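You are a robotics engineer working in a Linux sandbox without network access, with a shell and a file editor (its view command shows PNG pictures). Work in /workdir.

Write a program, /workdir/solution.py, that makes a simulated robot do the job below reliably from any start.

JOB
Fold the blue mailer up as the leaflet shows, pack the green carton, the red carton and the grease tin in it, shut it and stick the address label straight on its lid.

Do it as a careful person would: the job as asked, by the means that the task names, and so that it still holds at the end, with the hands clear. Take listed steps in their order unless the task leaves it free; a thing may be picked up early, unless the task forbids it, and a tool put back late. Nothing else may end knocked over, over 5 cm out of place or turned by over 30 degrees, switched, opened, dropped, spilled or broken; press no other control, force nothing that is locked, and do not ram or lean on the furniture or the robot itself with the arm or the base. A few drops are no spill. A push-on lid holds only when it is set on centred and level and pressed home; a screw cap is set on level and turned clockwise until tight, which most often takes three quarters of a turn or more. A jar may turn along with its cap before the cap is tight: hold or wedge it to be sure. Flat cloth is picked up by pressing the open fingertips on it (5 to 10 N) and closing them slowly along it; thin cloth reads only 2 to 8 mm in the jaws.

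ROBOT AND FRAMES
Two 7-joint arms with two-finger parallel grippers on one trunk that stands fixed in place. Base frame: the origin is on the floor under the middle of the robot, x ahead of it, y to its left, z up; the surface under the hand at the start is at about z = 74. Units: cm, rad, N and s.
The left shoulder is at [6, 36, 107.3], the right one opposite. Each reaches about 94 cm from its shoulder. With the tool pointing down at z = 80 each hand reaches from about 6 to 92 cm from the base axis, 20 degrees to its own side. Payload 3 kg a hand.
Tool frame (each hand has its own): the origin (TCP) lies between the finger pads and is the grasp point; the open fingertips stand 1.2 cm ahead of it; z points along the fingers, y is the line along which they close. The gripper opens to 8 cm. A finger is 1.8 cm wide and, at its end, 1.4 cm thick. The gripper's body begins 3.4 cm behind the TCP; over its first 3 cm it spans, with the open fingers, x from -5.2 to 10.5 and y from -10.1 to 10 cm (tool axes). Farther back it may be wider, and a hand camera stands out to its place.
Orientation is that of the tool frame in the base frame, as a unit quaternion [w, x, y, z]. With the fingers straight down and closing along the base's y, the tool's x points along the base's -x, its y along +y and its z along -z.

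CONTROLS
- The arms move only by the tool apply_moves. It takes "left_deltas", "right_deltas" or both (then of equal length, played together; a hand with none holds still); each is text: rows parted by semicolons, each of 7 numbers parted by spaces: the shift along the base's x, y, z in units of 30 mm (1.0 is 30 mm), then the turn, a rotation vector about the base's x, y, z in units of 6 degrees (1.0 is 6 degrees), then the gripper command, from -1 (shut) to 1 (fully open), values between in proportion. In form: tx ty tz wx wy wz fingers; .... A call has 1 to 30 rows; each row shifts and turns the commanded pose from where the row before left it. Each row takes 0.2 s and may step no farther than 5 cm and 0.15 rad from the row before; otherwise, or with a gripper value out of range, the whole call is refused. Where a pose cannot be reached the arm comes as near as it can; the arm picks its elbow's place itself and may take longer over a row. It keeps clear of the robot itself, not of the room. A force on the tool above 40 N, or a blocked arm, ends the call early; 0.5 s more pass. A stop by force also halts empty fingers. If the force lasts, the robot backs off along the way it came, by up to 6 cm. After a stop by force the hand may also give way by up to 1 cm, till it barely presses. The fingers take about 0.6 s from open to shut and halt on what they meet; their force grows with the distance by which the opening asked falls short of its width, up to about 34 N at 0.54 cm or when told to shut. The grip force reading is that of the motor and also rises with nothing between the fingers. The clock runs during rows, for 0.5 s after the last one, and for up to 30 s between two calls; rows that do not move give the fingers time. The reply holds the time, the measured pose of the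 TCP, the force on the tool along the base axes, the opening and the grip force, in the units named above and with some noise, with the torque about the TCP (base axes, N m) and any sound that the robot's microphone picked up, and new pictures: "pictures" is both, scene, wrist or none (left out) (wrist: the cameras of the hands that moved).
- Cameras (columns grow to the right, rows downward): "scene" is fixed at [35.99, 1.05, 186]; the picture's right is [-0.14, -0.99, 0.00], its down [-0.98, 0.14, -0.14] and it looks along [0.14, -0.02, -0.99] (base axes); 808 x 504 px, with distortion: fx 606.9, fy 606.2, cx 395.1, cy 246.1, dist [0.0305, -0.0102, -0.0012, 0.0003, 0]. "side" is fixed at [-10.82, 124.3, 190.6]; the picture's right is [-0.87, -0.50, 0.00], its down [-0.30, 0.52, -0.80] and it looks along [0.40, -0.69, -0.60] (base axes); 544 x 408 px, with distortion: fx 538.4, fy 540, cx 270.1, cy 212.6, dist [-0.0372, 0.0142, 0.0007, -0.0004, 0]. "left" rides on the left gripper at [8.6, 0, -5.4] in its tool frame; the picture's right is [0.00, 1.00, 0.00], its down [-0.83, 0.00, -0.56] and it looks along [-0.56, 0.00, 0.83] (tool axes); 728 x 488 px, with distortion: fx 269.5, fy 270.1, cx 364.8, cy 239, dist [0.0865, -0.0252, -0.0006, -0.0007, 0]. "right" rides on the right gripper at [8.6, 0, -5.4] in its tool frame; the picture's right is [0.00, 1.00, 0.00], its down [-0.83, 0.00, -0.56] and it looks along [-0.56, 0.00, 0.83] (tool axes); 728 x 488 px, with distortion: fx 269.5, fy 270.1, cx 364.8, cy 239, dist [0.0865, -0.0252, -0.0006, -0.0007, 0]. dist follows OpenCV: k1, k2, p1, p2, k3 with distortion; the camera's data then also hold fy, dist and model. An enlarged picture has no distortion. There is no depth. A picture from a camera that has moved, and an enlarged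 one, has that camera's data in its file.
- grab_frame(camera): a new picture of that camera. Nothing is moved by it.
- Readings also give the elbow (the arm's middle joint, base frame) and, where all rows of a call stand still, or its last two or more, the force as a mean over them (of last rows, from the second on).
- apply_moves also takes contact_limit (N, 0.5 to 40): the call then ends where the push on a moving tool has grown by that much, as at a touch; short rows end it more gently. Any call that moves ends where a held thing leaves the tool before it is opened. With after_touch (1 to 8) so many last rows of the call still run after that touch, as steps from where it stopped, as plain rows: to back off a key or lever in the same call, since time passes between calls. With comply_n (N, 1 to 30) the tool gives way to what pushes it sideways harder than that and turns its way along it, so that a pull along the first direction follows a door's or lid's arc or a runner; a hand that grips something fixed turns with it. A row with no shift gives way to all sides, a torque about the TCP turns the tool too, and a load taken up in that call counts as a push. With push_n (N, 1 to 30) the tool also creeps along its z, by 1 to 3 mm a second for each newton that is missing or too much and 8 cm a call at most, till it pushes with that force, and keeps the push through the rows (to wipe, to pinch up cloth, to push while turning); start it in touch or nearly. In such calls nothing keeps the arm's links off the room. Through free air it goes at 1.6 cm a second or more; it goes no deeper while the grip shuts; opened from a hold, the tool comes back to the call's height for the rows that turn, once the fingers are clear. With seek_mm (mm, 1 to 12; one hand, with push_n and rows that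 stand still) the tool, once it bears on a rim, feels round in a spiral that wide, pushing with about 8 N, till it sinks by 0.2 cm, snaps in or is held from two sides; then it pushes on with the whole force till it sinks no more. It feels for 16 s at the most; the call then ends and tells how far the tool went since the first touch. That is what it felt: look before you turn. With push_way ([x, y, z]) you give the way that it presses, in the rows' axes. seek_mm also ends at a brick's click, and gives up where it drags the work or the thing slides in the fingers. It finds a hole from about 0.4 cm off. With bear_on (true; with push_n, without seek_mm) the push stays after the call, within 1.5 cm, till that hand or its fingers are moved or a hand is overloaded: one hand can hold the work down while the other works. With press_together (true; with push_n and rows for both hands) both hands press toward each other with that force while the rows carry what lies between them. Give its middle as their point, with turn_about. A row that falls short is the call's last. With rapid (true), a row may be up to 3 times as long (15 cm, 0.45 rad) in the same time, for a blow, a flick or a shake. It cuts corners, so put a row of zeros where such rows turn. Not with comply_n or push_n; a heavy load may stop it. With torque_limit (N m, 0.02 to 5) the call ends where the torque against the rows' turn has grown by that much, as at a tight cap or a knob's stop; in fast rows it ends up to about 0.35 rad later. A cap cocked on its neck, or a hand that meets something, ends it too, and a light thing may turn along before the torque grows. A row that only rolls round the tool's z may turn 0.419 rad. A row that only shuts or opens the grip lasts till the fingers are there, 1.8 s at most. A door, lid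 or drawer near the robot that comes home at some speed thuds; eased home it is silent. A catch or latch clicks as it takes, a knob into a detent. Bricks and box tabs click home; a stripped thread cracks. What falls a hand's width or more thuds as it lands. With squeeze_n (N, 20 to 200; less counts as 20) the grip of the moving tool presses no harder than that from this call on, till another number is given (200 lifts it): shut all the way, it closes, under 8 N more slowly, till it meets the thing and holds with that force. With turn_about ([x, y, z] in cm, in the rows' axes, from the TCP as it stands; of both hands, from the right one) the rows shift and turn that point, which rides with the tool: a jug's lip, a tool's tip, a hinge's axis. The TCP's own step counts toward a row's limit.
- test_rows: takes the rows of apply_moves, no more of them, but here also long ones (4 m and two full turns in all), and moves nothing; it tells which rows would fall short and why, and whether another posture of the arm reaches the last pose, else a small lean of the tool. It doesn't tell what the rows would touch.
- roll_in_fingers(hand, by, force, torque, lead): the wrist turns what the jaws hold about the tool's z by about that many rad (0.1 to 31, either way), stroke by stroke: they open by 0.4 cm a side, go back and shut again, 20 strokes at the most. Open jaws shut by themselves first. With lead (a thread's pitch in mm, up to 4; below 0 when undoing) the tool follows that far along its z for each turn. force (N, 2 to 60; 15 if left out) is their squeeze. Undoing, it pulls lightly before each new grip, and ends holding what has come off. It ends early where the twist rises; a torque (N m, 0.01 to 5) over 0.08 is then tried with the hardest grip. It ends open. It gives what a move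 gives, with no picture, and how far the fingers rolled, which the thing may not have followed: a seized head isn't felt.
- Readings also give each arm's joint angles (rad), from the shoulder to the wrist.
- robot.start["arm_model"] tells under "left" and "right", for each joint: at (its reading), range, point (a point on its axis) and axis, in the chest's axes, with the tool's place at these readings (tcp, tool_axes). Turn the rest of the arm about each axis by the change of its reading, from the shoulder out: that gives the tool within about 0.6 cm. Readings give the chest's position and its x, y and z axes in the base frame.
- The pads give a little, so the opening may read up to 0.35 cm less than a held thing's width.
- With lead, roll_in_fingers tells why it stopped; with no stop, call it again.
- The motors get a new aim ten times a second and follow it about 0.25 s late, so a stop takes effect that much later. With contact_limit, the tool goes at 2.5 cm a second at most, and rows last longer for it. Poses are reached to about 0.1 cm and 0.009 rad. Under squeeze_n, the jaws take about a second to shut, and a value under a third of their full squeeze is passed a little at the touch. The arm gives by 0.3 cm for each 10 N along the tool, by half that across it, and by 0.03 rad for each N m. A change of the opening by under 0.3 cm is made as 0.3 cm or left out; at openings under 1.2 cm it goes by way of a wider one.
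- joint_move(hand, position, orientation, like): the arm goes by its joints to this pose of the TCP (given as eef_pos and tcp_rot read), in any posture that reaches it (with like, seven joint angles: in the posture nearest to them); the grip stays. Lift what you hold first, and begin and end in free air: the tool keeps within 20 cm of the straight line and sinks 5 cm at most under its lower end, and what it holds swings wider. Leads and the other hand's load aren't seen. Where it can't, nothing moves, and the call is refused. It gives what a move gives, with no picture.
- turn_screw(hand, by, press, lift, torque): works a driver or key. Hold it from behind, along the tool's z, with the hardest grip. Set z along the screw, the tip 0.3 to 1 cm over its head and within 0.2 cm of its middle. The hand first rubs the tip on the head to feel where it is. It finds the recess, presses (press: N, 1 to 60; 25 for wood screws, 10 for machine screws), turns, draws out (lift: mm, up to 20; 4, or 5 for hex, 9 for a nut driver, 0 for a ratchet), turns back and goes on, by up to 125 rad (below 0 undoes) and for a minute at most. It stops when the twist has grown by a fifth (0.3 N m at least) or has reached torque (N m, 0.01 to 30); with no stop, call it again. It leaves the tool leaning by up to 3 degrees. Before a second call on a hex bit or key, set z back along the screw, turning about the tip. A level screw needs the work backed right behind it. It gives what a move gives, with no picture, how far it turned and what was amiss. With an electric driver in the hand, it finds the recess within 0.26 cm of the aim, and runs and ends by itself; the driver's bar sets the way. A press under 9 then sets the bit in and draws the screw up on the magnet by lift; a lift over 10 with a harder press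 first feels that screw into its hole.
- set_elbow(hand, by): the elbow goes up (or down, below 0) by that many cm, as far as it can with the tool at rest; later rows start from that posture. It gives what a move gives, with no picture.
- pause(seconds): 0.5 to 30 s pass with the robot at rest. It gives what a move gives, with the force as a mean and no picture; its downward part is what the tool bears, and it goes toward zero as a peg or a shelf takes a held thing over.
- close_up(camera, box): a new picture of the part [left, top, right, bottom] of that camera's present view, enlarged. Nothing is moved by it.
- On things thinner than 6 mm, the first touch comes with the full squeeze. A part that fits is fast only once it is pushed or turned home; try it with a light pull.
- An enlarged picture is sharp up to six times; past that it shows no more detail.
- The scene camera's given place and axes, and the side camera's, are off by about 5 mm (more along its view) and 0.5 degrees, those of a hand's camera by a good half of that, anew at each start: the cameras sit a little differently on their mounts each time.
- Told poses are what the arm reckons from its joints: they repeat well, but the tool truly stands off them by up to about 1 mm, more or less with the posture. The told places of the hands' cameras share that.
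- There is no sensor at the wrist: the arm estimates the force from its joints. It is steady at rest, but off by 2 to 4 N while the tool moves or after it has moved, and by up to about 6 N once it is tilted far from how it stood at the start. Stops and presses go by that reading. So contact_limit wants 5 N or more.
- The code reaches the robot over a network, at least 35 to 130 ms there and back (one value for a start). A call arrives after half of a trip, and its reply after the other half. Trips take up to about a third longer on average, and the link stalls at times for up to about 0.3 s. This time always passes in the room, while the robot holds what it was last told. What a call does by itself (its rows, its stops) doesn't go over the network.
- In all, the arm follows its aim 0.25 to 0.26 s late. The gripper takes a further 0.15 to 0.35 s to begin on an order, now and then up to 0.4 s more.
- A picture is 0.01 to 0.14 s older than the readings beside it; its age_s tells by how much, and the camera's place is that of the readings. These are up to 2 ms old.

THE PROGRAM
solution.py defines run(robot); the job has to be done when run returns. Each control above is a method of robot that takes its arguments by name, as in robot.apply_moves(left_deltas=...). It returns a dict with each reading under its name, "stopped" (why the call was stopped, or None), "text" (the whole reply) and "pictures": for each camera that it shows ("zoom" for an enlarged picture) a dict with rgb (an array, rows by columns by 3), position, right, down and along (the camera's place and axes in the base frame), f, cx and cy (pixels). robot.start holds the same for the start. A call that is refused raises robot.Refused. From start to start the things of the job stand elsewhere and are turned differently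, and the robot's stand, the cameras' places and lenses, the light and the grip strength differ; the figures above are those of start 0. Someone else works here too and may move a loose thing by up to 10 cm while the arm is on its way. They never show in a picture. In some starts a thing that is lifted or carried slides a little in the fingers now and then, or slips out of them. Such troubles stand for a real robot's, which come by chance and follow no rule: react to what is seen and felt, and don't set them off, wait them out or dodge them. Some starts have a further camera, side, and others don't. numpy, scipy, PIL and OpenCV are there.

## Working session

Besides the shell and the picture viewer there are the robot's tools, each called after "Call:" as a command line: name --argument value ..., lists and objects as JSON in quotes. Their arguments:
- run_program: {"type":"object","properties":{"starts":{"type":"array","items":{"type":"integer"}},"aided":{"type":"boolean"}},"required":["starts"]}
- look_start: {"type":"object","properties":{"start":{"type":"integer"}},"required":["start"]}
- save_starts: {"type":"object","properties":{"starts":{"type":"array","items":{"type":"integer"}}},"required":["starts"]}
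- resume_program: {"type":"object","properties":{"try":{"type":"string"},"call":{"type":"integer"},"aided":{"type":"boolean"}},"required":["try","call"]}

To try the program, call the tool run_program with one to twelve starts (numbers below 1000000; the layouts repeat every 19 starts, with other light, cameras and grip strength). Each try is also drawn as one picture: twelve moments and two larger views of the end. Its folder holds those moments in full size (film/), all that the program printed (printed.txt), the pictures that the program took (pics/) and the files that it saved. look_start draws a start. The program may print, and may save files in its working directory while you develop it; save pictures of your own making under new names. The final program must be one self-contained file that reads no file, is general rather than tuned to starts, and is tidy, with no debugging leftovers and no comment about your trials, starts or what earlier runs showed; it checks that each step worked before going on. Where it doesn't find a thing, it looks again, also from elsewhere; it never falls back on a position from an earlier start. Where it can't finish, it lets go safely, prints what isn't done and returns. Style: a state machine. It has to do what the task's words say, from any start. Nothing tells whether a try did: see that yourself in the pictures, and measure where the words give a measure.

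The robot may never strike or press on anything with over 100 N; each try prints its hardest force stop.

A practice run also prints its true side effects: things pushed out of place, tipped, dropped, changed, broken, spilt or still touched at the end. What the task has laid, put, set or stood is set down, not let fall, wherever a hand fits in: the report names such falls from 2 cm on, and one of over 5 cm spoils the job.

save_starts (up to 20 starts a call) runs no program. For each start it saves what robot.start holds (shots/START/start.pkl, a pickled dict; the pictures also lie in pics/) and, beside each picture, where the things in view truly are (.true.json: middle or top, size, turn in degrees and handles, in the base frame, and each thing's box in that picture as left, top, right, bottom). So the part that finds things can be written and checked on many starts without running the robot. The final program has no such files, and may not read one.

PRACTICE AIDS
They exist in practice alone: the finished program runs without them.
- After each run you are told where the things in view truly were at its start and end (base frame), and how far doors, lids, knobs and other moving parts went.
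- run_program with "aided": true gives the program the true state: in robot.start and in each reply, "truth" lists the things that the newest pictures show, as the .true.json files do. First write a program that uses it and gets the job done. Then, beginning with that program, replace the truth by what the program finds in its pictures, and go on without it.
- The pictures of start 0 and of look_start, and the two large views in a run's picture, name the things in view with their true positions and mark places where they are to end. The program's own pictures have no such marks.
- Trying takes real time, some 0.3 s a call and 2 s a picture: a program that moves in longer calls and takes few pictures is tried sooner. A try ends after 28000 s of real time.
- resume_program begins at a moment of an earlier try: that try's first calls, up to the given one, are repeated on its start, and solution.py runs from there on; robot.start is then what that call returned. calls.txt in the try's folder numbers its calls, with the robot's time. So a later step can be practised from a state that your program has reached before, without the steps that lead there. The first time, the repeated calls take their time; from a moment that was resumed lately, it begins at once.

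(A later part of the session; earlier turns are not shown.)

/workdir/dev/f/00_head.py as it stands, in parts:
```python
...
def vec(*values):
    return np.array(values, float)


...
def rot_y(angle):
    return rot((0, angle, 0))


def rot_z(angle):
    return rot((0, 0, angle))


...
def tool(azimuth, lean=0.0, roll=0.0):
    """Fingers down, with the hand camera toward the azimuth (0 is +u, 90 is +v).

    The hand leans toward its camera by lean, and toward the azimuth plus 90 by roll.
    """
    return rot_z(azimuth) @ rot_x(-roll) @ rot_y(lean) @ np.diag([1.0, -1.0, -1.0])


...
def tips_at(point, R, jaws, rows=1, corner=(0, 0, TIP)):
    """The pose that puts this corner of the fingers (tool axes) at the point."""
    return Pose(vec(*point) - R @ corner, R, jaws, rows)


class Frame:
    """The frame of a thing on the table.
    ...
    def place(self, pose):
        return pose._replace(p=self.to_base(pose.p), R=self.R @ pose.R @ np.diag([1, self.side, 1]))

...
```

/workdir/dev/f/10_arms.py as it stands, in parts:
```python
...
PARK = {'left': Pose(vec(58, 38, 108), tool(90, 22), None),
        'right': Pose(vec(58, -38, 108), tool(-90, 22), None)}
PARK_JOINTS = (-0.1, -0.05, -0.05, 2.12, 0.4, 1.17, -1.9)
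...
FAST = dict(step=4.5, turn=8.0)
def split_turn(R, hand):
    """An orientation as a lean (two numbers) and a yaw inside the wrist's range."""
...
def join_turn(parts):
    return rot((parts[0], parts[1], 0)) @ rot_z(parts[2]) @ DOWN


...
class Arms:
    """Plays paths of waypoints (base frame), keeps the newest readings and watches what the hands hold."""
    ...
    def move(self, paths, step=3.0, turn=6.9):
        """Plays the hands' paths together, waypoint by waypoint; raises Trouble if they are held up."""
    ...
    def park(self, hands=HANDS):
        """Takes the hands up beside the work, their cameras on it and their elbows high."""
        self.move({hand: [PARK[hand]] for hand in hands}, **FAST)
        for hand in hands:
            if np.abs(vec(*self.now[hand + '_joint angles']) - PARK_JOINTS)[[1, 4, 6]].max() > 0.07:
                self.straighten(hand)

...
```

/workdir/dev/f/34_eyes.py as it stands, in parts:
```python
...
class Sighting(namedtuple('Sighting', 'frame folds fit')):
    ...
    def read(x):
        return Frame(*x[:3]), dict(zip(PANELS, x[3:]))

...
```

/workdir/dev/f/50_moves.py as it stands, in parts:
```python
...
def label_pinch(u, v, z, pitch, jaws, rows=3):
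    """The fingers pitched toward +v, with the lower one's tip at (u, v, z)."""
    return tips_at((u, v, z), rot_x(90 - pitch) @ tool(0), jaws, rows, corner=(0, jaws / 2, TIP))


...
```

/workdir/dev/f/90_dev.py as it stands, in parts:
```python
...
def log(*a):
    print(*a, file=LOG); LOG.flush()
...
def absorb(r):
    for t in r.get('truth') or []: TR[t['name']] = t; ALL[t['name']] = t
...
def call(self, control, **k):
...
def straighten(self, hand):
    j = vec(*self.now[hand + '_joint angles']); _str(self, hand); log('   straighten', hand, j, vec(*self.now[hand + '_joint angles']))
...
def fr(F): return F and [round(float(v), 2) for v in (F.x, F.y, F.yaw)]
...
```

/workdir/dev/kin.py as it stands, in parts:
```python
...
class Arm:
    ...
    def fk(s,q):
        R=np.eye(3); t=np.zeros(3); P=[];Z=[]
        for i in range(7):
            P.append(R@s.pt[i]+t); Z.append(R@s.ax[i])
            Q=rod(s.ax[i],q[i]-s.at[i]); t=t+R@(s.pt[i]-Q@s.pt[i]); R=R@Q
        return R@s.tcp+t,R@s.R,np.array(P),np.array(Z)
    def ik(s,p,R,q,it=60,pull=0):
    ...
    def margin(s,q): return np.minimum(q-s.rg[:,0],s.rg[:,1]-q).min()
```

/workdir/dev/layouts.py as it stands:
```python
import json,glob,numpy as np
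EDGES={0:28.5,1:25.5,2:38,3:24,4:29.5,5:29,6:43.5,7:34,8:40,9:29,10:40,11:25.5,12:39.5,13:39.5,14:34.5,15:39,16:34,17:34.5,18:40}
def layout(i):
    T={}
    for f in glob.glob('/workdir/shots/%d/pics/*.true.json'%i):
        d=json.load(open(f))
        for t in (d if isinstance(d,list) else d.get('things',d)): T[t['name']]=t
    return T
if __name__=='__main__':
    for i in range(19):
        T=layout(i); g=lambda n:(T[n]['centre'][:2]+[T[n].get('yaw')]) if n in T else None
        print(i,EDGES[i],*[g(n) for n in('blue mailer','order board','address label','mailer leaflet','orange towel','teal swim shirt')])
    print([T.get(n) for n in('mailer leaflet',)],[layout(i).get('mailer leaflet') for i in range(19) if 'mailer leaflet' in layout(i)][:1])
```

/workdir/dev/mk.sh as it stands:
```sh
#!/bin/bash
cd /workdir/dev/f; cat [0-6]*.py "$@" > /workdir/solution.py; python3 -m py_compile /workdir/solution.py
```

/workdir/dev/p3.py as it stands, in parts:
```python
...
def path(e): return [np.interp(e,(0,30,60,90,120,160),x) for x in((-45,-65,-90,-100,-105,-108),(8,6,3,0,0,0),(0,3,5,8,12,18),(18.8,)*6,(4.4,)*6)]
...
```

```bash
cd /workdir && ls dev dev/f; cat dev/fake.py 2>/dev/null || cat dev/f/fake.py
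```

```text
dev:
b.sh
base.py
c1.py
d1.py
d2.py
e1.py
e10.py
e11.py
e12.py
e13.py
e14.py
e15.py
e16.py
e17.py
e18.py
e19.py
e2.py
e20.py
e21.py
e22.py
e23.py
e24.py
e25.py
e26.py
e27.py
e28.py
e29.py
e3.py
e30.py
e31.py
e32.py
e33.py
e34.py
e35.py
e36.py
e37.py
e38.py
e39.py
e4.py
e40.py
e5.py
e6.py
e7.py
e8.py
e9.py
ed.py
f
f_ctx10
fake.py
geo.py
geo1.py
k1.py
k2.py
k3.py
k4.py
k5.py
k6.py
k7.py
kin.py
last.sh
lay.py
layouts.py
lg.sh
lh.sh
lib.py
looks.py
mk.sh
mont.py
old_30_eyes.py
p1.py
p2.py
p3.py
p4.py
p5.py
p6.py
plan.py
res.py
st.py
t1.py
t10.py
t11.py
t12.py
t13.py
t14.py
t2.py
t3.py
t4.py
t5.py
t6.py
t7.py
t8.py
t9.py
vis.py

dev/f:
00_head.py
10_arms.py
20_card.py
30_sight.py
32_eyes.py
34_eyes.py
40_bench.py
50_moves.py
60_job.py
90_dev.py
91_truth.py
92_res.py
x1.py
"""kinematic dry run"""
import sys,os,pickle,itertools,json
sys.path.insert(0,'/workdir/dev')
for f in ('00_head','10_arms','20_card','40_bench','50_moves','60_job'): exec(open('/workdir/dev/f/%s.py'%f).read())
from layouts import layout,EDGES
np.set_printoptions(precision=1,suppress=True,linewidth=200)
BOARD={5:(None),6:(75.4,46.2,-93)}
def lay(i):
    T=layout(i)
    def c(n): return T[n]['centre'][:2]+[T[n]['yaw']]
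    if 'order board' in T: b=c('order board')
    elif 'red carton' in T: b=c('red carton')
    else:
        b=BOARD[i]
    l=c('address label'); L=Frame(*l); f=L.to_base((0,4.3,0))
    return T,Frame(*c('blue mailer')),Frame(*b),L,Frame(f[0],f[1],l[2])
class Fake:
    Refused=KeyError
    def __init__(s,i):
        s.start=pickle.load(open('/workdir/shots/%d/start.pkl'%i,'rb')); s.s={k:v for k,v in s.start.items() if k!='pictures'}; s.rec=[]; s.n=0; s.t=0
        s.P={h:(vec(*s.s[h+'_eef_pos']),DOWN.copy(),8) for h in HANDS}
    def reply(s):
        for h,(p,R,g) in s.P.items():
            x,y,z,w=Rotation.from_matrix(R).as_quat()
            s.s.update({h+'_eef_pos':p,h+'_tcp_rot':[w,x,y,z],h+'_opening':4.82 if abs(g-4.3)<.01 else g,h+'_joint angles':PARK_JOINTS})
        s.s['text']='heard: click'; s.s['stopped']=None; return dict(s.s)
    def apply_moves(s,contact_limit=0,**k):
        s.n+=1; rows={h:[np.array(r.split(),float) for r in k[h+'_deltas'].split(';')] for h in HANDS if h+'_deltas' in k}
        f=sys._getframe(); names=[]
        while f:
            if f.f_code.co_name not in("play","go","move",'call','apply_moves','<module>','dry'): names.append('%s:%d'%(f.f_code.co_name,f.f_lineno))
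            f=f.f_back
        for i in range(len(next(iter(rows.values())))):
            for h in rows:
                r=rows[h][i]; p,R,g=s.P[h]; assert np.linalg.norm(r[:3])*3<5 and np.radians(np.linalg.norm(r[3:6])*6)<.15,(r,names)
                s.P[h]=(p+3*r[:3],rot(r[3:6]*6)@R,(r[6]+1)*4)
            s.t+=.2; s.rec.append((s.n,'<'.join(names),tuple(rows),dict(s.P),s.job.mailer,dict(s.job.folds),s.state,s.job.side))
        s.t+=.6
        return s.reply()
    def pause(s,seconds): s.t+=seconds; return s.reply()
class Eyes:
    def __init__(s,arms): s.arms=arms
    def survey(s):
        T,M,B,L,F=s.lay; s.arms.park(); return M,Bench(s.edge,s.rear,Block(B,6,12.5),Block(F,6,5.9))
    def find_mailer(s,m,f,free): return m,f
    def find_good(s,name,*a):
        B=s.lay[2]; sg=1 if 'green carton' not in s.lay[0] else np.sign(B.from_base(s.lay[0]['green carton']['centre'])[1])
        return Thing(B.to_base((0,sg*7.7*{'g':1,'r':0}[name[0]] if name!='grease tin' else -sg*7.7,2.4)),B.yaw if name!='grease tin' else 0)
    def find_label(s): return s.lay[3]
    def find_held_label(s,f): pass
def dry(i):
    r=Fake(i); j=r.job=Job(r); j.eyes.lay=lay(i); j.eyes.edge=EDGES[i]; j.eyes.rear=EDGES[i]+[50.5,51,54,55,51.5,49,53.5,50.5,52.5,50.5,50,50.5,53.5,54,53.5,50,55,55,53.5][i]; st='survey'
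    while st!='done': r.state=st; st=getattr(j,st)()
    return r
BOX={'body':((-2.2,2.2),(-10.2,10.2),(-11,-3.4)),'block':((-5.3,-2.2),(-1.5,1.5),(-9.2,-4.6)),'cam':((7.4,11.1),(-2.2,2.2),(-9.5,-6.3)),'cam2':((8.5,9.8),(-2.2,2.2),(-6.3,-5.2)),'brk':((2,8),(-1,1),(-11.5,-9.5)),'link7':((-4.3,4.3),(-4.3,4.3),(-26,-11))}
_BX={}
def boxes(g):
    g=round(g,1)
    if g not in _BX:
        B=dict(BOX)
        for s in (1,-1):
            B['fin%d'%s]=((-.87,.87),tuple(sorted((s*g/2,s*(g/2+1.45)))),(-.67,1.28))
            B['fla%d'%s]=((-1,1),tuple(sorted((s*g/2,s*(g/2+2.1)))),(-1.6,-.67))
            B['flb%d'%s]=((-1,1),tuple(sorted((s*g/2,s*(g/2+2.8)))),(-3.4,-1.6))
        a=np.array(list(B.values()),np.float32); P=[]
        for b in a:
            G=np.stack(np.meshgrid(*[np.linspace(u,v,max(2,int((v-u)/1.5)+1)) for u,v in b],indexing='ij'),-1); m=np.ones(G.shape[:3],bool); m[1:-1,1:-1,1:-1]=False; P.append(G[m])
        _BX[g]=list(B),a.mean(2),(a[...,1]-a[...,0])/2,np.vstack(P)
    return _BX[g]
def sdf(w,P):
    N,c,h,_=boxes(w[2]); q=((P-w[0])@w[1]).astype(np.float32); d=np.abs(q[:,None]-c)-h
    return np.sqrt((np.maximum(d,0)**2).sum(-1))+np.minimum(d.max(-1),0),N
def hcloud(w): return boxes(w[2])[3]@w[1].T+w[0]
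_PP={}
def panel_pts(n,s=1.0):
    if n not in _PP:
        poly=PANELS[n].outline; out=[]
        for a,c in zip(poly,np.roll(poly,-1,0)):
            k=max(1,int(np.linalg.norm(c-a)/.6)); out+=[a+(c-a)*i/k for i in range(k)]
        lo,hi=poly.min(0),poly.max(0)
        out+=[(x,y) for x in np.arange(lo[0],hi[0],s) for y in np.arange(lo[1],hi[1],s) if cv2.pointPolygonTest(poly.astype(np.float32),(float(x),float(y)),False)>0]
        _PP[n]=np.c_[np.array(out),np.full(len(out),.15)]
    return _PP[n]
def ccloud(folds):
    P=[];L=[]
    for n in PANELS:
        R,t=placement(n,folds); q=panel_pts(n)@R.T+t; P.append(q); L+=[n]*len(q)
    return np.vstack(P),np.array(L)
```

```bash
cd /workdir && cat dev/kin.py; cat dev/k7.py | head -40; python3 - <<'EOF'
import sys; sys.path.insert(0,'dev')
from layouts import layout, EDGES
for i in range(19):
    T=layout(i); t=T.get('address label'); print(i, EDGES[i], t and (t['centre'][:2], t['yaw']))
EOF
```

```text
import pickle
_S=pickle.load(open('/workdir/shots/0/start.pkl','rb'))
def rod(a,t):
    K=np.array([[0,-a[2],a[1]],[a[2],0,-a[0]],[-a[1],a[0],0]]); return np.eye(3)+np.sin(t)*K+(1-np.cos(t))*K@K
class Arm:
    def __init__(s,h,S=_S):
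        m=S['arm_model'][h]; s.at=np.array(m['at']); s.rg=np.array(m['range']); c=np.array(S['chest position'])
        s.pt=np.array(m['point'])+c; s.ax=np.array(m['axis']); s.ax/=np.linalg.norm(s.ax,axis=1)[:,None]; s.tcp=np.array(m['tcp'])+c; s.R=np.array(m['tool_axes']).T
    def fk(s,q):
        R=np.eye(3); t=np.zeros(3); P=[];Z=[]
        for i in range(7):
            P.append(R@s.pt[i]+t); Z.append(R@s.ax[i])
            Q=rod(s.ax[i],q[i]-s.at[i]); t=t+R@(s.pt[i]-Q@s.pt[i]); R=R@Q
        return R@s.tcp+t,R@s.R,np.array(P),np.array(Z)
    def ik(s,p,R,q,it=60,pull=0):
        q=np.array(q,float); q0=q.copy(); lo,hi=s.rg[:,0]+.05,s.rg[:,1]-.05
        for k in range(it):
            a,Q,P,Z=s.fk(q); e=np.r_[(p-a)/30,Rot.from_matrix(R@Q.T).as_rotvec()]
            if np.abs(e).max()<1e-3: return q
            J=np.vstack([np.cross(Z,a-P).T/30,Z.T])
            d=np.linalg.solve(J.T@J+2e-3*np.eye(7),J.T@e); n=q+d; sat=(n<lo)|(n>hi)
            if sat.any(): J=J*~sat; d=np.linalg.solve(J.T@J+2e-3*np.eye(7),J.T@e)
            q=np.clip(q+d*min(1,.5/max(1e-9,np.abs(d).max())),lo,hi)
        return None
    def margin(s,q): return np.minimum(q-s.rg[:,0],s.rg[:,1]-q).min()
exec(open('/workdir/dev/fake.py').read())
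r=dry(0); best={}
for g in r.rec:
    if g[4] is None: continue
    k=g[1].split(':')[0]+'@'+g[6]+(str(g[7]) if g[6]=='side_wall' else '')
    for h in g[2]:
        C=hcloud(g[3][h]); C=C[(C[:,2]<74+30)&(np.abs(C[:,1]-g[4].y)<45)]
        if len(C):
            d=C[:,0]-.25*(C[:,2]-74)-g[4].x; i=d.argmax()
            if d[i]>best.get(k,(0,))[0]: best[k]=(d[i],C[i,1]-g[4].y,C[i,2]-74,g[1].split('<')[0])
for k,v in best.items():
    if v[0]>12: print(k,np.round(v[:3],1),v[3])
0 28.5 ([48.1, -36.6], -85.0)
1 25.5 ([39.4, -39.8], -73.0)
2 38 ([62.2, -43.7], -81.0)
3 24 ([45.2, -30.9], -99.0)
4 29.5 ([45.9, -39.8], -90.0)
5 29 ([48.2, -30.2], -97.0)
6 43.5 ([63.2, -23.8], -121.0)
7 34 ([49.0, -30.3], -67.0)
8 40 ([64.0, -29.9], -85.0)
9 29 ([47.0, -31.1], -101.0)
10 40 ([54.9, -37.3], -99.0)
11 25.5 ([47.4, -32.6], -116.0)
12 39.5 ([56.4, -44.8], -79.0)
13 39.5 ([54.0, -44.9], -76.0)
14 34.5 ([59.1, -28.8], -100.0)
15 39 ([64.0, -36.3], -88.0)
16 34 ([53.1, -34.6], -90.0)
17 34.5 ([50.1, -26.1], -121.0)
18 40 ([58.6, -43.2], -100.0)
```

```bash
cd /workdir && cat > dev/k8.py <<'EOF'
import sys; sys.path.insert(0,'/workdir/dev')
for f in ('00_head','10_arms','20_card','50_moves'): exec(open('/workdir/dev/f/%s.py'%f).read())
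Rot=Rotation
exec(open('/workdir/dev/kin.py').read())
np.set_printoptions(precision=2,suppress=True,linewidth=200)
A=Arm('right'); print(A.rg.T); 
def wrist(P):
    q=A.ik(P.p,P.R,PARK_JOINTS,300)
    if q is None: return None
    _,_,pt,_=A.fk(q); return q, pt
for lab in ((39.4,-39.8,-73),(45.9,-39.8,-90),(45.2,-30.9,-99),(49,-30.3,-67),(47.4,-32.6,-116)):
  F=Frame(*lab)
  for pitch,lean in ((58,0),(70,0),(58,20),(58,-20),(66,20)):
    P=label_pinch(0,-4.8,8,pitch,3); P=P._replace(R=P.R@rot_y(-lean)); P=F.place(P)
    # wrist centre for ideal: joint 6 axis
    q=np.array(PARK_JOINTS); P0=PARK['right']; q=A.ik(P0.p,P0.R,q,200)
    a,b=split_turn(P0.R,'right'),split_turn(P.R,'right')
    for t in np.linspace(0,1,30):
        n=A.ik(P0.p+(P.p-P0.p)*t,join_turn(a+(b-a)*t),q,100)
        if n is None: break
        q=n
    _,_,pt,_=A.fk(q); print(lab,pitch,lean,'ok' if n is not None else 'FAIL %.2f'%t,q,'z',P.R[:,2],'el',pt[3],'wr',pt[5],np.linalg.norm(pt[5]-(6,-36,107.3)).round(1))
EOF
python3 dev/k8.py
```

```text
[[-2.86 -1.73 -2.86  0.1  -2.86 -0.58 -3.65]
 [ 2.86  1.73  2.86  3.04  2.86  3.12  2.08]]
(39.4, -39.8, -73) 58 0 FAIL 0.93 [-1.02 -0.36  1.06  2.97  1.93  0.48 -3.6 ] z [ 0.51  0.15 -0.85] el [  8.24 -25.92 138.29] wr [ 29.33 -35.99 106.71] 23.3
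(39.4, -39.8, -73) 70 0 ok [-1.19 -0.23  1.29  2.94  1.89  0.29 -3.59] z [ 0.33  0.1  -0.94] el [ 11.5  -28.37 138.58] wr [ 30.05 -34.36 104.47] 24.3
(39.4, -39.8, -73) 58 20 FAIL 1.00 [ 0.61 -0.23 -0.94  2.97  1.37  0.43 -3.6 ] z [ 0.38  0.47 -0.8 ] el [  7.82 -42.82 139.19] wr [ 28.36 -43.02 105.7 ] 23.5
(39.4, -39.8, -73) 58 -20 FAIL 0.79 [ 1.31 -0.38 -1.14  2.98  1.23 -0.47 -2.91] z [ 0.58 -0.18 -0.8 ] el [ 11.01 -46.12 137.95] wr [ 28.65 -31.1  106.22] 23.2
(39.4, -39.8, -73) 66 20 ok [ 0.03 -0.11 -0.29  2.95  1.32  0.5  -3.46] z [ 0.27  0.44 -0.86] el [ 10.38 -38.26 139.59] wr [ 29.09 -42.14 105.27] 24.0
(45.9, -39.8, -90) 58 0 ok [-1.53 -0.46  1.73  2.81  2.4   0.42 -3.6 ] z [ 0.53  0.   -0.85] el [ 13.56 -20.46 135.01] wr [ 33.99 -31.9  103.47] 28.5
(45.9, -39.8, -90) 70 0 ok [ 0.43  0.12 -0.31  2.67  2.15 -0.01 -3.59] z [ 0.34  0.   -0.94] el [ 17.66 -33.36 137.69] wr [ 38.6  -31.89 104.49] 33.0
(45.9, -39.8, -90) 58 20 ok [-1.67 -0.21  1.56  2.84  1.97  0.64 -3.6 ] z [ 0.5   0.34 -0.8 ] el [ 14.86 -30.3  138.22] wr [ 33.24 -39.46 104.73] 27.6
(45.9, -39.8, -90) 58 -20 FAIL 0.93 [-1.67 -0.66  1.59  2.97 -0.77 -0.49 -0.59] z [ 0.5  -0.34 -0.8 ] el [ 16.05 -17.52 132.28] wr [ 28.58 -40.85 103.27] 23.4
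(45.9, -39.8, -90) 66 20 ok [ 0.04  0.02 -0.14  2.8   1.71  0.39 -3.38] z [ 0.38  0.34 -0.86] el [ 14.7  -36.8  138.77] wr [ 34.78 -38.86 105.07] 29.0
(45.2, -30.9, -99) 58 0 FAIL 0.93 [-0.7   0.16  1.09  2.99  0.76 -0.51 -1.85] z [ 0.52 -0.08 -0.85] el [ 17.51 -36.08 137.87] wr [ 25.93 -26.8  100.64] 22.9
(45.2, -30.9, -99) 70 0 ok [-2.31 -0.1   2.7   2.99  0.53 -0.27 -1.55] z [ 0.34 -0.05 -0.94] el [ 15.82 -30.51 137.96] wr [ 26.27 -28.04 100.18] 22.9
(45.2, -30.9, -99) 58 20 ok [-1.31 -0.22  1.6   2.83  2.49  0.45 -3.6 ] z [ 0.55  0.26 -0.8 ] el [ 12.11 -27.03 138.1 ] wr [ 32.74 -28.58 104.71] 27.9
(45.2, -30.9, -99) 58 -20 ok [-1.26 -0.69  1.6   2.88 -1.13 -0.1   0.28] z [ 0.44 -0.42 -0.8 ] el [  7.68 -14.1  131.47] wr [ 31.24 -29.57 104.11] 26.2
(45.2, -30.9, -99) 66 20 ok [ 0.23  0.03  0.01  2.75  2.32  0.23 -3.54] z [ 0.43  0.28 -0.86] el [ 15.04 -33.81 138.61] wr [ 35.52 -28.82 105.46] 30.4
(49, -30.3, -67) 58 0 ok [ 1.71  0.57 -1.38  2.76  2.19  0.61 -3.56] z [ 0.49  0.21 -0.85] el [ 11.46 -16.63 133.02] wr [ 34.7  -27.66 103.34] 30.1
(49, -30.3, -67) 70 0 ok [ 0.16  0.15  0.15  2.65  1.77  0.01 -3.43] z [ 0.31  0.13 -0.94] el [ 18.29 -32.8  137.39] wr [ 37.86 -25.89 104.04] 33.6
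(49, -30.3, -67) 58 20 ok [ 1.18  0.18 -1.14  2.73  1.72  0.67 -3.6 ] z [ 0.32  0.51 -0.8 ] el [ 16.41 -30.4  137.75] wr [ 37.2  -34.93 104.73] 31.3
(49, -30.3, -67) 58 -20 FAIL 0.93 [ 0.71  0.18 -0.48  2.96  0.26 -0.52 -1.84] z [ 0.59 -0.12 -0.8 ] el [ 18.19 -30.46 137.09] wr [ 27.92 -31.28  99.04] 23.9
(49, -30.3, -67) 66 20 ok [ 0.05  0.09  0.01  2.7   1.43  0.47 -3.33] z [ 0.22  0.46 -0.86] el [ 16.92 -35.32 138.07] wr [ 37.91 -33.88 104.9 ] 32.1
(47.4, -32.6, -116) 58 0 ok [-1.51 -0.6   1.81  2.96 -0.39 -0.39 -0.26] z [ 0.48 -0.23 -0.85] el [ 12.82 -16.02 132.22] wr [ 28.32 -32.76 100.24] 23.6
(47.4, -32.6, -116) 70 0 ok [-0.46  0.09  0.44  2.74 -1.56  0.18  0.39] z [ 0.31 -0.15 -0.94] el [ 16.81 -37.42 138.09] wr [ 36.84 -36.51 104.31] 31.0
(47.4, -32.6, -116) 58 20 ok [ 1.57  0.28 -1.26  2.72  2.8   0.32 -3.59] z [ 0.6   0.09 -0.8 ] el [ 13.86 -24.93 137.  ] wr [ 36.11 -26.67 104.68] 31.6
(47.4, -32.6, -116) 58 -20 ok [-0.28  0.09  0.55  2.72 -1.37  0.69  0.5 ] z [ 0.3  -0.53 -0.8 ] el [ 16.67 -34.52 138.13] wr [ 36.27 -27.35 104.86] 31.6
(47.4, -32.6, -116) 66 20 ok [ 0.79  0.13 -0.55  2.64  2.66  0.16 -3.58] z [ 0.49  0.14 -0.86] el [ 16.76 -31.31 137.78] wr [ 38.99 -28.06 105.56] 34.0
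```

```bash
cd /workdir && cat > dev/k8.py <<'EOF'
import sys; sys.path.insert(0,'/workdir/dev')
for f in ('00_head','10_arms','20_card','50_moves'): exec(open('/workdir/dev/f/%s.py'%f).read())
Rot=Rotation
exec(open('/workdir/dev/kin.py').read())
np.set_printoptions(precision=2,suppress=True,linewidth=200)
A=Arm('right'); rng=np.random.default_rng(0)
for lab in ((38,-39.8,-70),(45.9,-39.8,-90),(45.2,-30.9,-99),(47.4,-32.6,-116),(54,-45,-76),(64,-30,-85)):
  F=Frame(*lab); print(lab)
  for pitch,lean,flip in ((58,0,0),(58,20,0),(58,35,0),(58,45,0),(58,-20,180),(58,-35,180)):
    P=label_pinch(0,-4.8,8,pitch,3); P=P._replace(R=P.R@rot_y(-lean)@rot_z(flip)); P=F.place(P)
    S=[]
    for k in range(60):
        q=np.array([0,0,0,2.6,1.2*np.sign(lean+.1),.8,-2.6 if not flip else 1])+rng.normal(0,1,7)*(.7,.5,.7,.2,.8,.3,.6)
        q=A.ik(P.p,P.R,np.clip(q,A.rg[:,0]+.1,A.rg[:,1]-.1),60)
        if q is not None: S.append((A.margin(q),q))
    if not S: print('   ',pitch,lean,flip,'none'); continue
    m,q=max(S,key=lambda s:s[0]); _,_,pt,_=A.fk(q)
    print('   ',pitch,lean,flip,len(S),'m %.2f'%m,q,'el',pt[3].round(),'wr',pt[5].round())
EOF
python3 dev/k8.py
```

```text
(38, -39.8, -70)
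    58 0 0 3 m 0.09 [-2.28  0.77  1.21  2.94 -2.34  0.22 -0.77] el [ -4. -59. 128.] wr [ 21. -53.  98.]
    58 20 0 none
    58 35 0 54 m 0.14 [-2.49  1.3   1.17  2.89 -1.05  0.82 -2.16] el [-14. -61. 113.] wr [ 21. -54.  97.]
    58 45 0 52 m 0.22 [ 0.66 -1.51 -1.98  2.78 -0.99  1.09 -2.18] el [-15. -61. 106.] wr [ 23. -57.  95.]
    58 -20 180 none
    58 -35 180 24 m 0.07 [ 2.09  1.09 -1.03  2.97  2.79  0.31 -0.13] el [ -3.  -6. 118.] wr [ 22. -25.  95.]
(45.9, -39.8, -90)
    58 0 0 46 m 0.20 [ 1.67  0.6  -1.42  2.84  2.35  0.51 -3.44] el [ 12. -17. 133.] wr [ 33. -31. 103.]
    58 20 0 55 m 0.16 [-1.64 -0.51  1.59  2.87  2.01  0.9  -3.47] el [ 15. -21. 135.] wr [ 32. -39. 104.]
    58 35 0 59 m 0.21 [-2.08  1.11  1.05  2.83 -1.27  0.23 -1.61] el [ -2. -66. 118.] wr [ 25. -51.  94.]
    58 45 0 57 m 0.25 [-1.8   0.49  1.31  2.78  1.09  0.52 -3.36] el [ 10. -54. 134.] wr [ 32. -48. 102.]
    58 -20 180 40 m 0.31 [ 1.67  0.8  -1.18  2.72  2.55  0.18 -0.17] el [ 11. -11. 127.] wr [ 34. -25.  99.]
    58 -35 180 55 m 0.38 [-1.49 -0.95  2.18  2.65  2.25 -0.06  0.39] el [ 10.  -7. 122.] wr [ 32. -21.  93.]
(45.2, -30.9, -99)
    58 0 0 47 m 0.30 [-1.28 -0.58  1.89  2.73  2.56  0.2  -3.19] el [  8. -15. 132.] wr [ 32. -20. 102.]
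    58 20 0 51 m 0.18 [ 1.87  0.33 -1.54  2.85  2.45  0.52 -3.46] el [ 11. -24. 137.] wr [ 32. -28. 104.]
    58 35 0 54 m 0.24 [-1.93  1.3   1.02  2.8  -2.28  0.35 -0.48] el [  2. -68. 112.] wr [ 28. -47.  92.]
    58 45 0 48 m 0.14 [-1.76 -0.23  1.73  2.89  2.01  1.02 -3.5 ] el [ 16. -29. 138.] wr [ 32. -38. 103.]
    58 -20 180 55 m 0.36 [ 1.65  0.66 -0.91  2.56  2.44 -0.22  0.23] el [ 11. -12. 129.] wr [ 33. -14.  97.]
    58 -35 180 51 m 0.29 [-0.67  0.17  1.07  2.75 -1.43  0.96 -2.71] el [ 18. -36. 138.] wr [ 34. -24. 104.]
(47.4, -32.6, -116)
    58 0 0 55 m 0.43 [ 1.68  0.63 -1.06  2.61  2.38  0.02 -2.72] el [ 11. -14. 131.] wr [ 35. -17. 100.]
    58 20 0 45 m 0.27 [ 1.8   0.55 -1.34  2.77  2.59  0.45 -3.11] el [ 10. -17. 133.] wr [ 33. -24. 103.]
    58 35 0 49 m 0.22 [-1.95  1.42  1.08  2.82 -2.56  0.6  -0.04] el [  1. -68. 108.] wr [ 29. -45.  94.]
    58 45 0 53 m 0.17 [ 1.4   0.22 -1.33  2.87  2.37  0.89 -3.48] el [ 15. -29. 138.] wr [ 32. -35. 103.]
    58 -20 180 56 m 0.33 [-1.08  0.37  1.35  2.71 -1.53  0.97 -2.6 ] el [ 19. -44. 136.] wr [ 37. -27. 105.]
    58 -35 180 44 m 0.47 [-0.95  0.8   1.35  2.56 -1.5   1.6  -2.59] el [ 26. -51. 128.] wr [ 40. -22. 104.]
(54, -45, -76)
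    58 0 0 52 m 0.50 [ 1.38 -0.86 -2.02  2.53 -2.03  0.27 -0.73] el [  8. -63. 125.] wr [ 36. -56.  98.]
    58 20 0 59 m 0.42 [ 1.61 -0.5  -1.96  2.61  0.89  0.2  -3.22] el [ 14. -54. 133.] wr [ 39. -48. 103.]
    58 35 0 59 m 0.53 [ 1.59 -0.57 -2.07  2.51  0.62  0.54 -3.09] el [ 14. -56. 132.] wr [ 39. -53. 102.]
    58 45 0 55 m 0.62 [-1.55  0.67  1.02  2.41  0.48  0.73 -3.02] el [ 13. -59. 129.] wr [ 40. -57. 101.]
    58 -20 180 9 m 0.46 [-1.53  0.5   1.13  2.58 -2.41  0.45 -3.11] el [ 14. -54. 133.] wr [ 39. -50. 103.]
    58 -35 180 17 m 0.44 [ 1.53  1.28 -1.14  2.56  2.42  0.4  -0.02] el [ 15.  -5. 113.] wr [ 39. -29.  94.]
(64, -30, -85)
    58 0 0 57 m 0.71 [ 1.99 -0.84 -2.04  2.33 -2.03  0.51 -0.14] el [ 23. -57. 126.] wr [ 49. -40. 101.]
    58 20 0 58 m 0.62 [ 1.35  0.98 -1.27  2.38  2.07  1.09 -3.03] el [ 20. -11. 123.] wr [ 47. -30. 102.]
    58 35 0 59 m 0.64 [ 2.03 -0.79 -2.01  2.39  0.88  0.06 -2.95] el [ 24. -55. 127.] wr [ 47. -36. 102.]
    58 45 0 59 m 0.69 [ 1.99 -0.83 -2.04  2.34  0.8   0.28 -2.94] el [ 23. -57. 126.] wr [ 48. -40. 101.]
    58 -20 180 54 m 0.74 [ 0.18  0.36 -0.1   2.3  -1.77  0.33 -2.91] el [ 25. -33. 134.] wr [ 50. -32. 104.]
    58 -35 180 52 m 0.65 [ 0.03  0.38  0.19  2.3  -1.61  0.73 -2.99] el [ 25. -34. 134.] wr [ 49. -27. 103.]
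```

```bash
cd /workdir && cat > dev/f/x2.py <<'EOF'
def run(robot):
    arms = Arms(robot); absorb(robot.start); arms.park()
    t = ALL.get('address label')
    if not t:
        arms.call('grab_frame', camera='right'); t = ALL['address label']
    F = Frame(*t['centre'][:2], t['yaw']); log(fr(F))
    for pitch, lean in ((58, 35), (58, 45), (64, 35), (70, 0), (70, 20), (70, 35), (75, 15), (66, 25), (66, 45)):
        def P(v, z):
            p = label_pinch(0, v, z, pitch, 3); return p._replace(R=p.R @ rot_y(-lean))
        way = [tips_at((0, 4, 17), tool(0, -35), 3), P(0, 17), P(-5.5, 12), P(-6.3, 8), P(-6, 6.5)]
        try:
            arms.move({'right': [F.place(p) for p in way]}, **FAST); r = 'ok'
        except Trouble as e: r = str(e)
        log('RES', pitch, lean, r, vec(*arms.now['right_joint angles']), arms.now['right_elbow'])
        try: arms.move({'right': [F.place(p) for p in way[-3:0:-1]]}, **FAST)
        except Trouble as e: log('back', e)
        try: arms.straighten('right')
        except Trouble as e: log('str', e)
EOF
dev/mk.sh 90_dev.py x2.py
```

```text
(no output)
```

Call:
run_program --starts '[20,22]' --aided true

```text
start 20: the program ran to its end; ended at 97 s after 32 calls; force stops 0; side effects: none; picture: runs/098_start20/film.png
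truly, at the start (base frame, cm): blue mailer middle [43.3, -1.0, 74.1], turned -92.0 degrees; green carton middle [49.1, 29.9, 75.6], turned -87.0 degrees; blue mailer inside top [43.7, -1.0, 74.3], turned -92.0 degrees; red carton middle [41.3, 29.6, 75.6], turned -87.0 degrees; grease tin middle [33.7, 29.2, 75.6], turned -87.0 degrees; address label middle [39.4, -39.8, 81.5], turned -73.0 degrees; blue mailer left inner wall middle [44.2, 19.8, 74.1], turned to 0.0 degrees (shut 90.0, open 0.0); order board middle [41.1, 29.6, 74.4], turned -87.0 degrees; blue mailer left wall top middle [44.0, 16.0, 74.1], turned to 0.0 degrees (shut 90.0, open 0.0); blue mailer left outer wall middle [43.9, 12.3, 74.1], turned to -0.0 degrees (shut 90.0, open 0.0); blue mailer left back ear middle [52.8, 10.6, 74.1], turned to 0.0 degrees (shut 90.0, open 0.0); blue mailer left lid wing middle [61.8, 9.5, 74.1], turned to 0.0 degrees (shut 90.0, open 0.0); blue mailer right lid wing middle [60.9, -13.0, 74.1], turned to 0.0 degrees (shut 90.0, open 0.0); blue mailer left front ear middle [34.9, 11.3, 74.1], turned to -0.0 degrees (shut 90.0, open 0.0); blue mailer right back ear middle [51.8, -13.4, 74.1], turned to 0.0 degrees (shut 90.0, open 0.0); blue mailer lid middle [61.3, -1.8, 74.1], turned to -0.0 degrees (shut 90.0, open 0.0)
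truly, at the end (base frame, cm): blue mailer middle [43.3, -1.0, 74.1], turned -92.0 degrees; green carton middle [49.1, 29.9, 75.6], turned -87.0 degrees; blue mailer inside top [43.7, -1.0, 74.3], turned -92.0 degrees; red carton middle [41.3, 29.6, 75.6], turned -87.0 degrees; grease tin middle [33.7, 29.2, 75.6], turned -87.0 degrees; address label middle [39.4, -39.8, 81.5], turned -73.0 degrees; label feeder middle [43.5, -38.6, 77.7], turned -73.0 degrees; orange towel middle [59.7, 51.0, 75.9], its own corners [[56.8, 46.2, 74.3], [51.1, 54.6, 74.3], [54.7, 55.9, 78.0], [72.1, 42.6, 74.3]], 36% lying open; order board middle [41.1, 29.6, 74.4], turned -87.0 degrees; teal swim shirt middle [63.7, -62.9, 77.2], its own corners (two of the hem, then the upper outer ends) [[71.6, -62.4, 74.1], [64.4, -63.3, 74.1], [58.8, -53.1, 74.1], [69.2, -70.6, 74.1]], the middle of its top edge [55.3, -60.7, 74.5], 21% lying open; blue mailer right inner wall middle [42.4, -21.8, 74.1], turned to 0.0 degrees (shut 90.0, open 0.0); blue mailer left inner wall middle [44.2, 19.8, 74.1], turned to 0.0 degrees (shut 90.0, open 0.0); blue mailer right lid wing middle [60.9, -13.0, 74.1], turned to 0.0 degrees (shut 90.0, open 0.0); blue mailer right wall top middle [42.6, -18.1, 74.1], turned to 0.0 degrees (shut 90.0, open 0.0); blue mailer right back ear middle [51.8, -13.4, 74.1], turned to 0.0 degrees (shut 90.0, open 0.0); blue mailer left wall top middle [44.0, 16.0, 74.1], turned to 0.0 degrees (shut 90.0, open 0.0)
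truly, parts that move: blue mailer left inner wall turns from 90 (shut) to 0 (open) degrees: 0 at the start, 0 to 0 on the way, 0 at the end; blue mailer left wall top turns from 90 (shut) to 0 (open) degrees: 0 at the start, 0 to 0 on the way, 0 at the end; blue mailer left outer wall turns from 90 (shut) to 0 (open) degrees: -0 at the start, -0 to -0 on the way, -0 at the end; blue mailer left back ear turns from 90 (shut) to 0 (open) degrees: 0 at the start, 0 to 0 on the way, 0 at the end; blue mailer left lid wing turns from 90 (shut) to 0 (open) degrees: 0 at the start, 0 to 0 on the way, 0 at the end; blue mailer right lid wing turns from 90 (shut) to 0 (open) degrees: 0 at the start, 0 to 0 on the way, 0 at the end; blue mailer left front ear turns from 90 (shut) to 0 (open) degrees: -0 at the start, -0 to -0 on the way, -0 at the end; blue mailer right back ear turns from 90 (shut) to 0 (open) degrees: 0 at the start, 0 to 0 on the way, 0 at the end

start 22: the program ran to its end; ended at 97 s after 28 calls; force stops 0; side effects: none; picture: runs/098_start22/film.png
truly, at the start (base frame, cm): blue mailer middle [35.5, 7.5, 74.1], turned -100.0 degrees; green carton middle [50.4, 41.0, 75.6], turned -81.0 degrees; blue mailer inside top [35.9, 7.5, 74.3], turned -100.0 degrees; red carton middle [42.7, 39.8, 75.6], turned -81.0 degrees; grease tin middle [35.2, 38.7, 75.6], turned -81.0 degrees; address label middle [45.2, -31.0, 81.5], turned -99.0 degrees; order board middle [42.5, 39.8, 74.4], turned -81.0 degrees; blue mailer right lid wing middle [51.3, -6.7, 74.1], turned to 0.0 degrees (shut 90.0, open 0.0); blue mailer lid middle [53.3, 4.4, 74.1], turned to -0.0 degrees (shut 90.0, open 0.0); blue mailer tuck flap middle [61.8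, 2.8, 74.1], turned to -0.0 degrees (shut 90.0, open 0.0); blue mailer right back ear middle [42.3, -5.9, 74.1], turned to 0.0 degrees (shut 90.0, open 0.0); blue mailer left inner wall middle [39.2, 28.0, 74.1], turned to 0.0 degrees (shut 90.0, open 0.0); blue mailer back wall middle [44.5, 5.9, 74.1], turned to -0.0 degrees (shut 90.0, open 0.0); blue mailer left wall top middle [38.6, 24.4, 74.1], turned to 0.0 degrees (shut 90.0, open 0.0); blue mailer left lid wing middle [55.3, 15.4, 74.1], turned to 0.0 degrees (shut 90.0, open 0.0); orange towel middle [59.8, 61.0, 75.9], its own corners [[56.8, 56.2, 74.3], [51.2, 64.6, 74.3], [54.7, 65.9, 78.0], [72.1, 52.5, 74.3]], 36% lying open
truly, at the end (base frame, cm): blue mailer middle [35.5, 7.5, 74.1], turned -100.0 degrees; green carton middle [50.4, 41.0, 75.6], turned -81.0 degrees; blue mailer inside top [35.9, 7.5, 74.3], turned -100.0 degrees; red carton middle [42.7, 39.8, 75.6], turned -81.0 degrees; grease tin middle [35.2, 38.7, 75.6], turned -81.0 degrees; address label middle [45.2, -31.0, 81.5], turned -99.0 degrees; label feeder middle [49.5, -31.6, 77.7], turned -99.0 degrees; teal swim shirt middle [63.7, -52.9, 77.2], its own corners (two of the hem, then the upper outer ends) [[71.6, -52.5, 74.1], [64.4, -53.3, 74.1], [58.8, -43.1, 74.1], [69.2, -60.6, 74.1]], the middle of its top edge [55.3, -50.7, 74.5], 21% lying open; order board middle [42.5, 39.8, 74.4], turned -81.0 degrees; orange towel middle [59.8, 61.0, 75.9], its own corners [[56.8, 56.2, 74.3], [51.2, 64.6, 74.3], [54.7, 65.9, 78.0], [72.1, 52.5, 74.3]], 36% lying open; blue mailer left inner wall middle [39.2, 28.0, 74.1], turned to 0.0 degrees (shut 90.0, open 0.0); blue mailer left lid wing middle [55.3, 15.4, 74.1], turned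 to 0.0 degrees (shut 90.0, open 0.0); blue mailer left back ear middle [46.5, 17.8, 74.1], turned to 0.0 degrees (shut 90.0, open 0.0); blue mailer left wall top middle [38.6, 24.4, 74.1], turned to 0.0 degrees (shut 90.0, open 0.0); blue mailer left outer wall middle [37.9, 20.6, 74.1], turned to -0.0 degrees (shut 90.0, open 0.0)
truly, parts that move: blue mailer right lid wing turns from 90 (shut) to 0 (open) degrees: 0 at the start, 0 to 0 on the way, 0 at the end; blue mailer lid turns from 90 (shut) to 0 (open) degrees: -0 at the start, -0 to -0 on the way, -0 at the end; blue mailer tuck flap turns from 90 (shut) to 0 (open) degrees: -0 at the start, -0 to -0 on the way, -0 at the end; blue mailer right back ear turns from 90 (shut) to 0 (open) degrees: 0 at the start, 0 to 0 on the way, 0 at the end; blue mailer left inner wall turns from 90 (shut) to 0 (open) degrees: 0 at the start, 0 to 0 on the way, 0 at the end; blue mailer back wall turns from 90 (shut) to 0 (open) degrees: -0 at the start, -0 to -0 on the way, -0 at the end; blue mailer left wall top turns from 90 (shut) to 0 (open) degrees: 0 at the start, 0 to 0 on the way, 0 at the end; blue mailer left lid wing turns from 90 (shut) to 0 (open) degrees: 0 at the start, 0 to 0 on the way, 0 at the end
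```

```bash
cd /workdir && for s in 20 22; do grep 'RES\|back\|^str\|short' runs/098_start$s/log.txt | cut -c1-230; done
```

```text
RES 58 35 ok [ 0.95 -0.66 -1.78  2.98  0.21  0.39 -3.03] [0.51, -57.6, 131.19]
RES 58 45 ok [ 1.16 -0.5  -1.9   2.85  0.53  0.68 -3.27] [6.09, -55.09, 133.81]
RES 64 35 ok [ 1.06 -0.45 -1.71  2.93  0.56  0.48 -3.15] [6.0, -52.9, 135.19]
#11 t=41  | r e7.49 F-1,0,1 o2.97 el2,-15  as far as the arm can: row 17 (row 17: joint 4 at its end (1 is at the shoulder); short by 2.5 cm and 0.0 rad)
#12 t=42  | r e6.90 F-1,-1,1 o2.97 el2,-16  d as far as the arm can: row 1 (row 1: joint 4 at its end (1 is at the shoulder); short by 3.1 cm and 0.0 rad)
RES 70 0 a hand cannot reach its aim [-1.01 -0.69  1.16  3.03  1.58  0.67 -3.14] [2.98, -16.98, 133.72]
#13 t=42  | r e5.69 F-1,0,1 o2.97 el3,-17  d as far as the arm can: row 1 (row 1: joint 4 at its end (1 is at the shoulder); short by 0.5 cm and 0.0 rad)
#14 t=43  | r e5.80 F-1,0,1 o2.97 el3,-17  d as far as the arm can: row 1 (row 1: joint 4 at its end (1 is at the shoulder); short by 1.1 cm and 0.0 rad)
#15 t=44  | r e5.98 F0,0,0 o2.97 el3,-18  d as far as the arm can: row 1 (row 1: joint 4 at its end (1 is at the shoulder); short by 1.6 cm and 0.0 rad)
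RES 70 20 ok [ 0.17 -0.05 -0.42  2.95  1.3   0.47 -3.43] [12.3, -38.41, 139.31]
RES 70 35 ok [ 0.8   0.14 -1.22  2.83  1.14  0.91 -3.43] [16.6, -36.19, 138.21]
RES 75 15 ok [-0.14 -0.05 -0.02  2.96  1.27  0.37 -3.29] [12.39, -37.11, 139.29]
RES 66 25 ok [ 0.65 -0.07 -1.    2.93  1.25  0.57 -3.5 ] [12.09, -40.1, 139.12]
RES 66 45 ok [ 0.55  0.3  -1.05  2.74  1.13  1.21 -3.56] [21.1, -35.2, 136.3]
RES 58 35 ok [ 1.27 -1.23 -2.16  2.78 -2.44  0.28 -0.31] [3.3, -68.0, 113.4]
RES 58 45 ok [ 0.8   0.13 -0.86  2.89  2.02  0.93 -3.62] [17.0, -33.72, 138.0]
RES 64 35 ok [ 0.95  0.07 -0.87  2.86  2.1   0.63 -3.5 ] [15.5, -33.59, 138.49]
RES 70 0 ok [-0.49  0.13  0.46  2.73 -2.07  0.11  0.6 ] [17.69, -38.2, 137.71]
RES 70 20 ok [ 1.89 -0.71 -1.8   2.99  0.69 -0.57 -2.29] [20.51, -54.5, 129.89]
RES 70 35 ok [ 0.62  0.06 -0.55  2.84  1.95  0.59 -3.32] [15.8, -34.3, 138.4]
RES 75 15 ok [ 1.21  0.15 -0.86  2.77  1.98  0.23 -3.03] [15.41, -28.8, 137.69]
RES 66 25 ok [ 0.6   0.06 -0.41  2.81  2.27  0.38 -3.54] [15.62, -33.42, 138.39]
RES 66 45 ok [ 0.55  0.1  -0.6   2.85  1.88  0.83 -3.42] [16.98, -34.79, 138.0]
```

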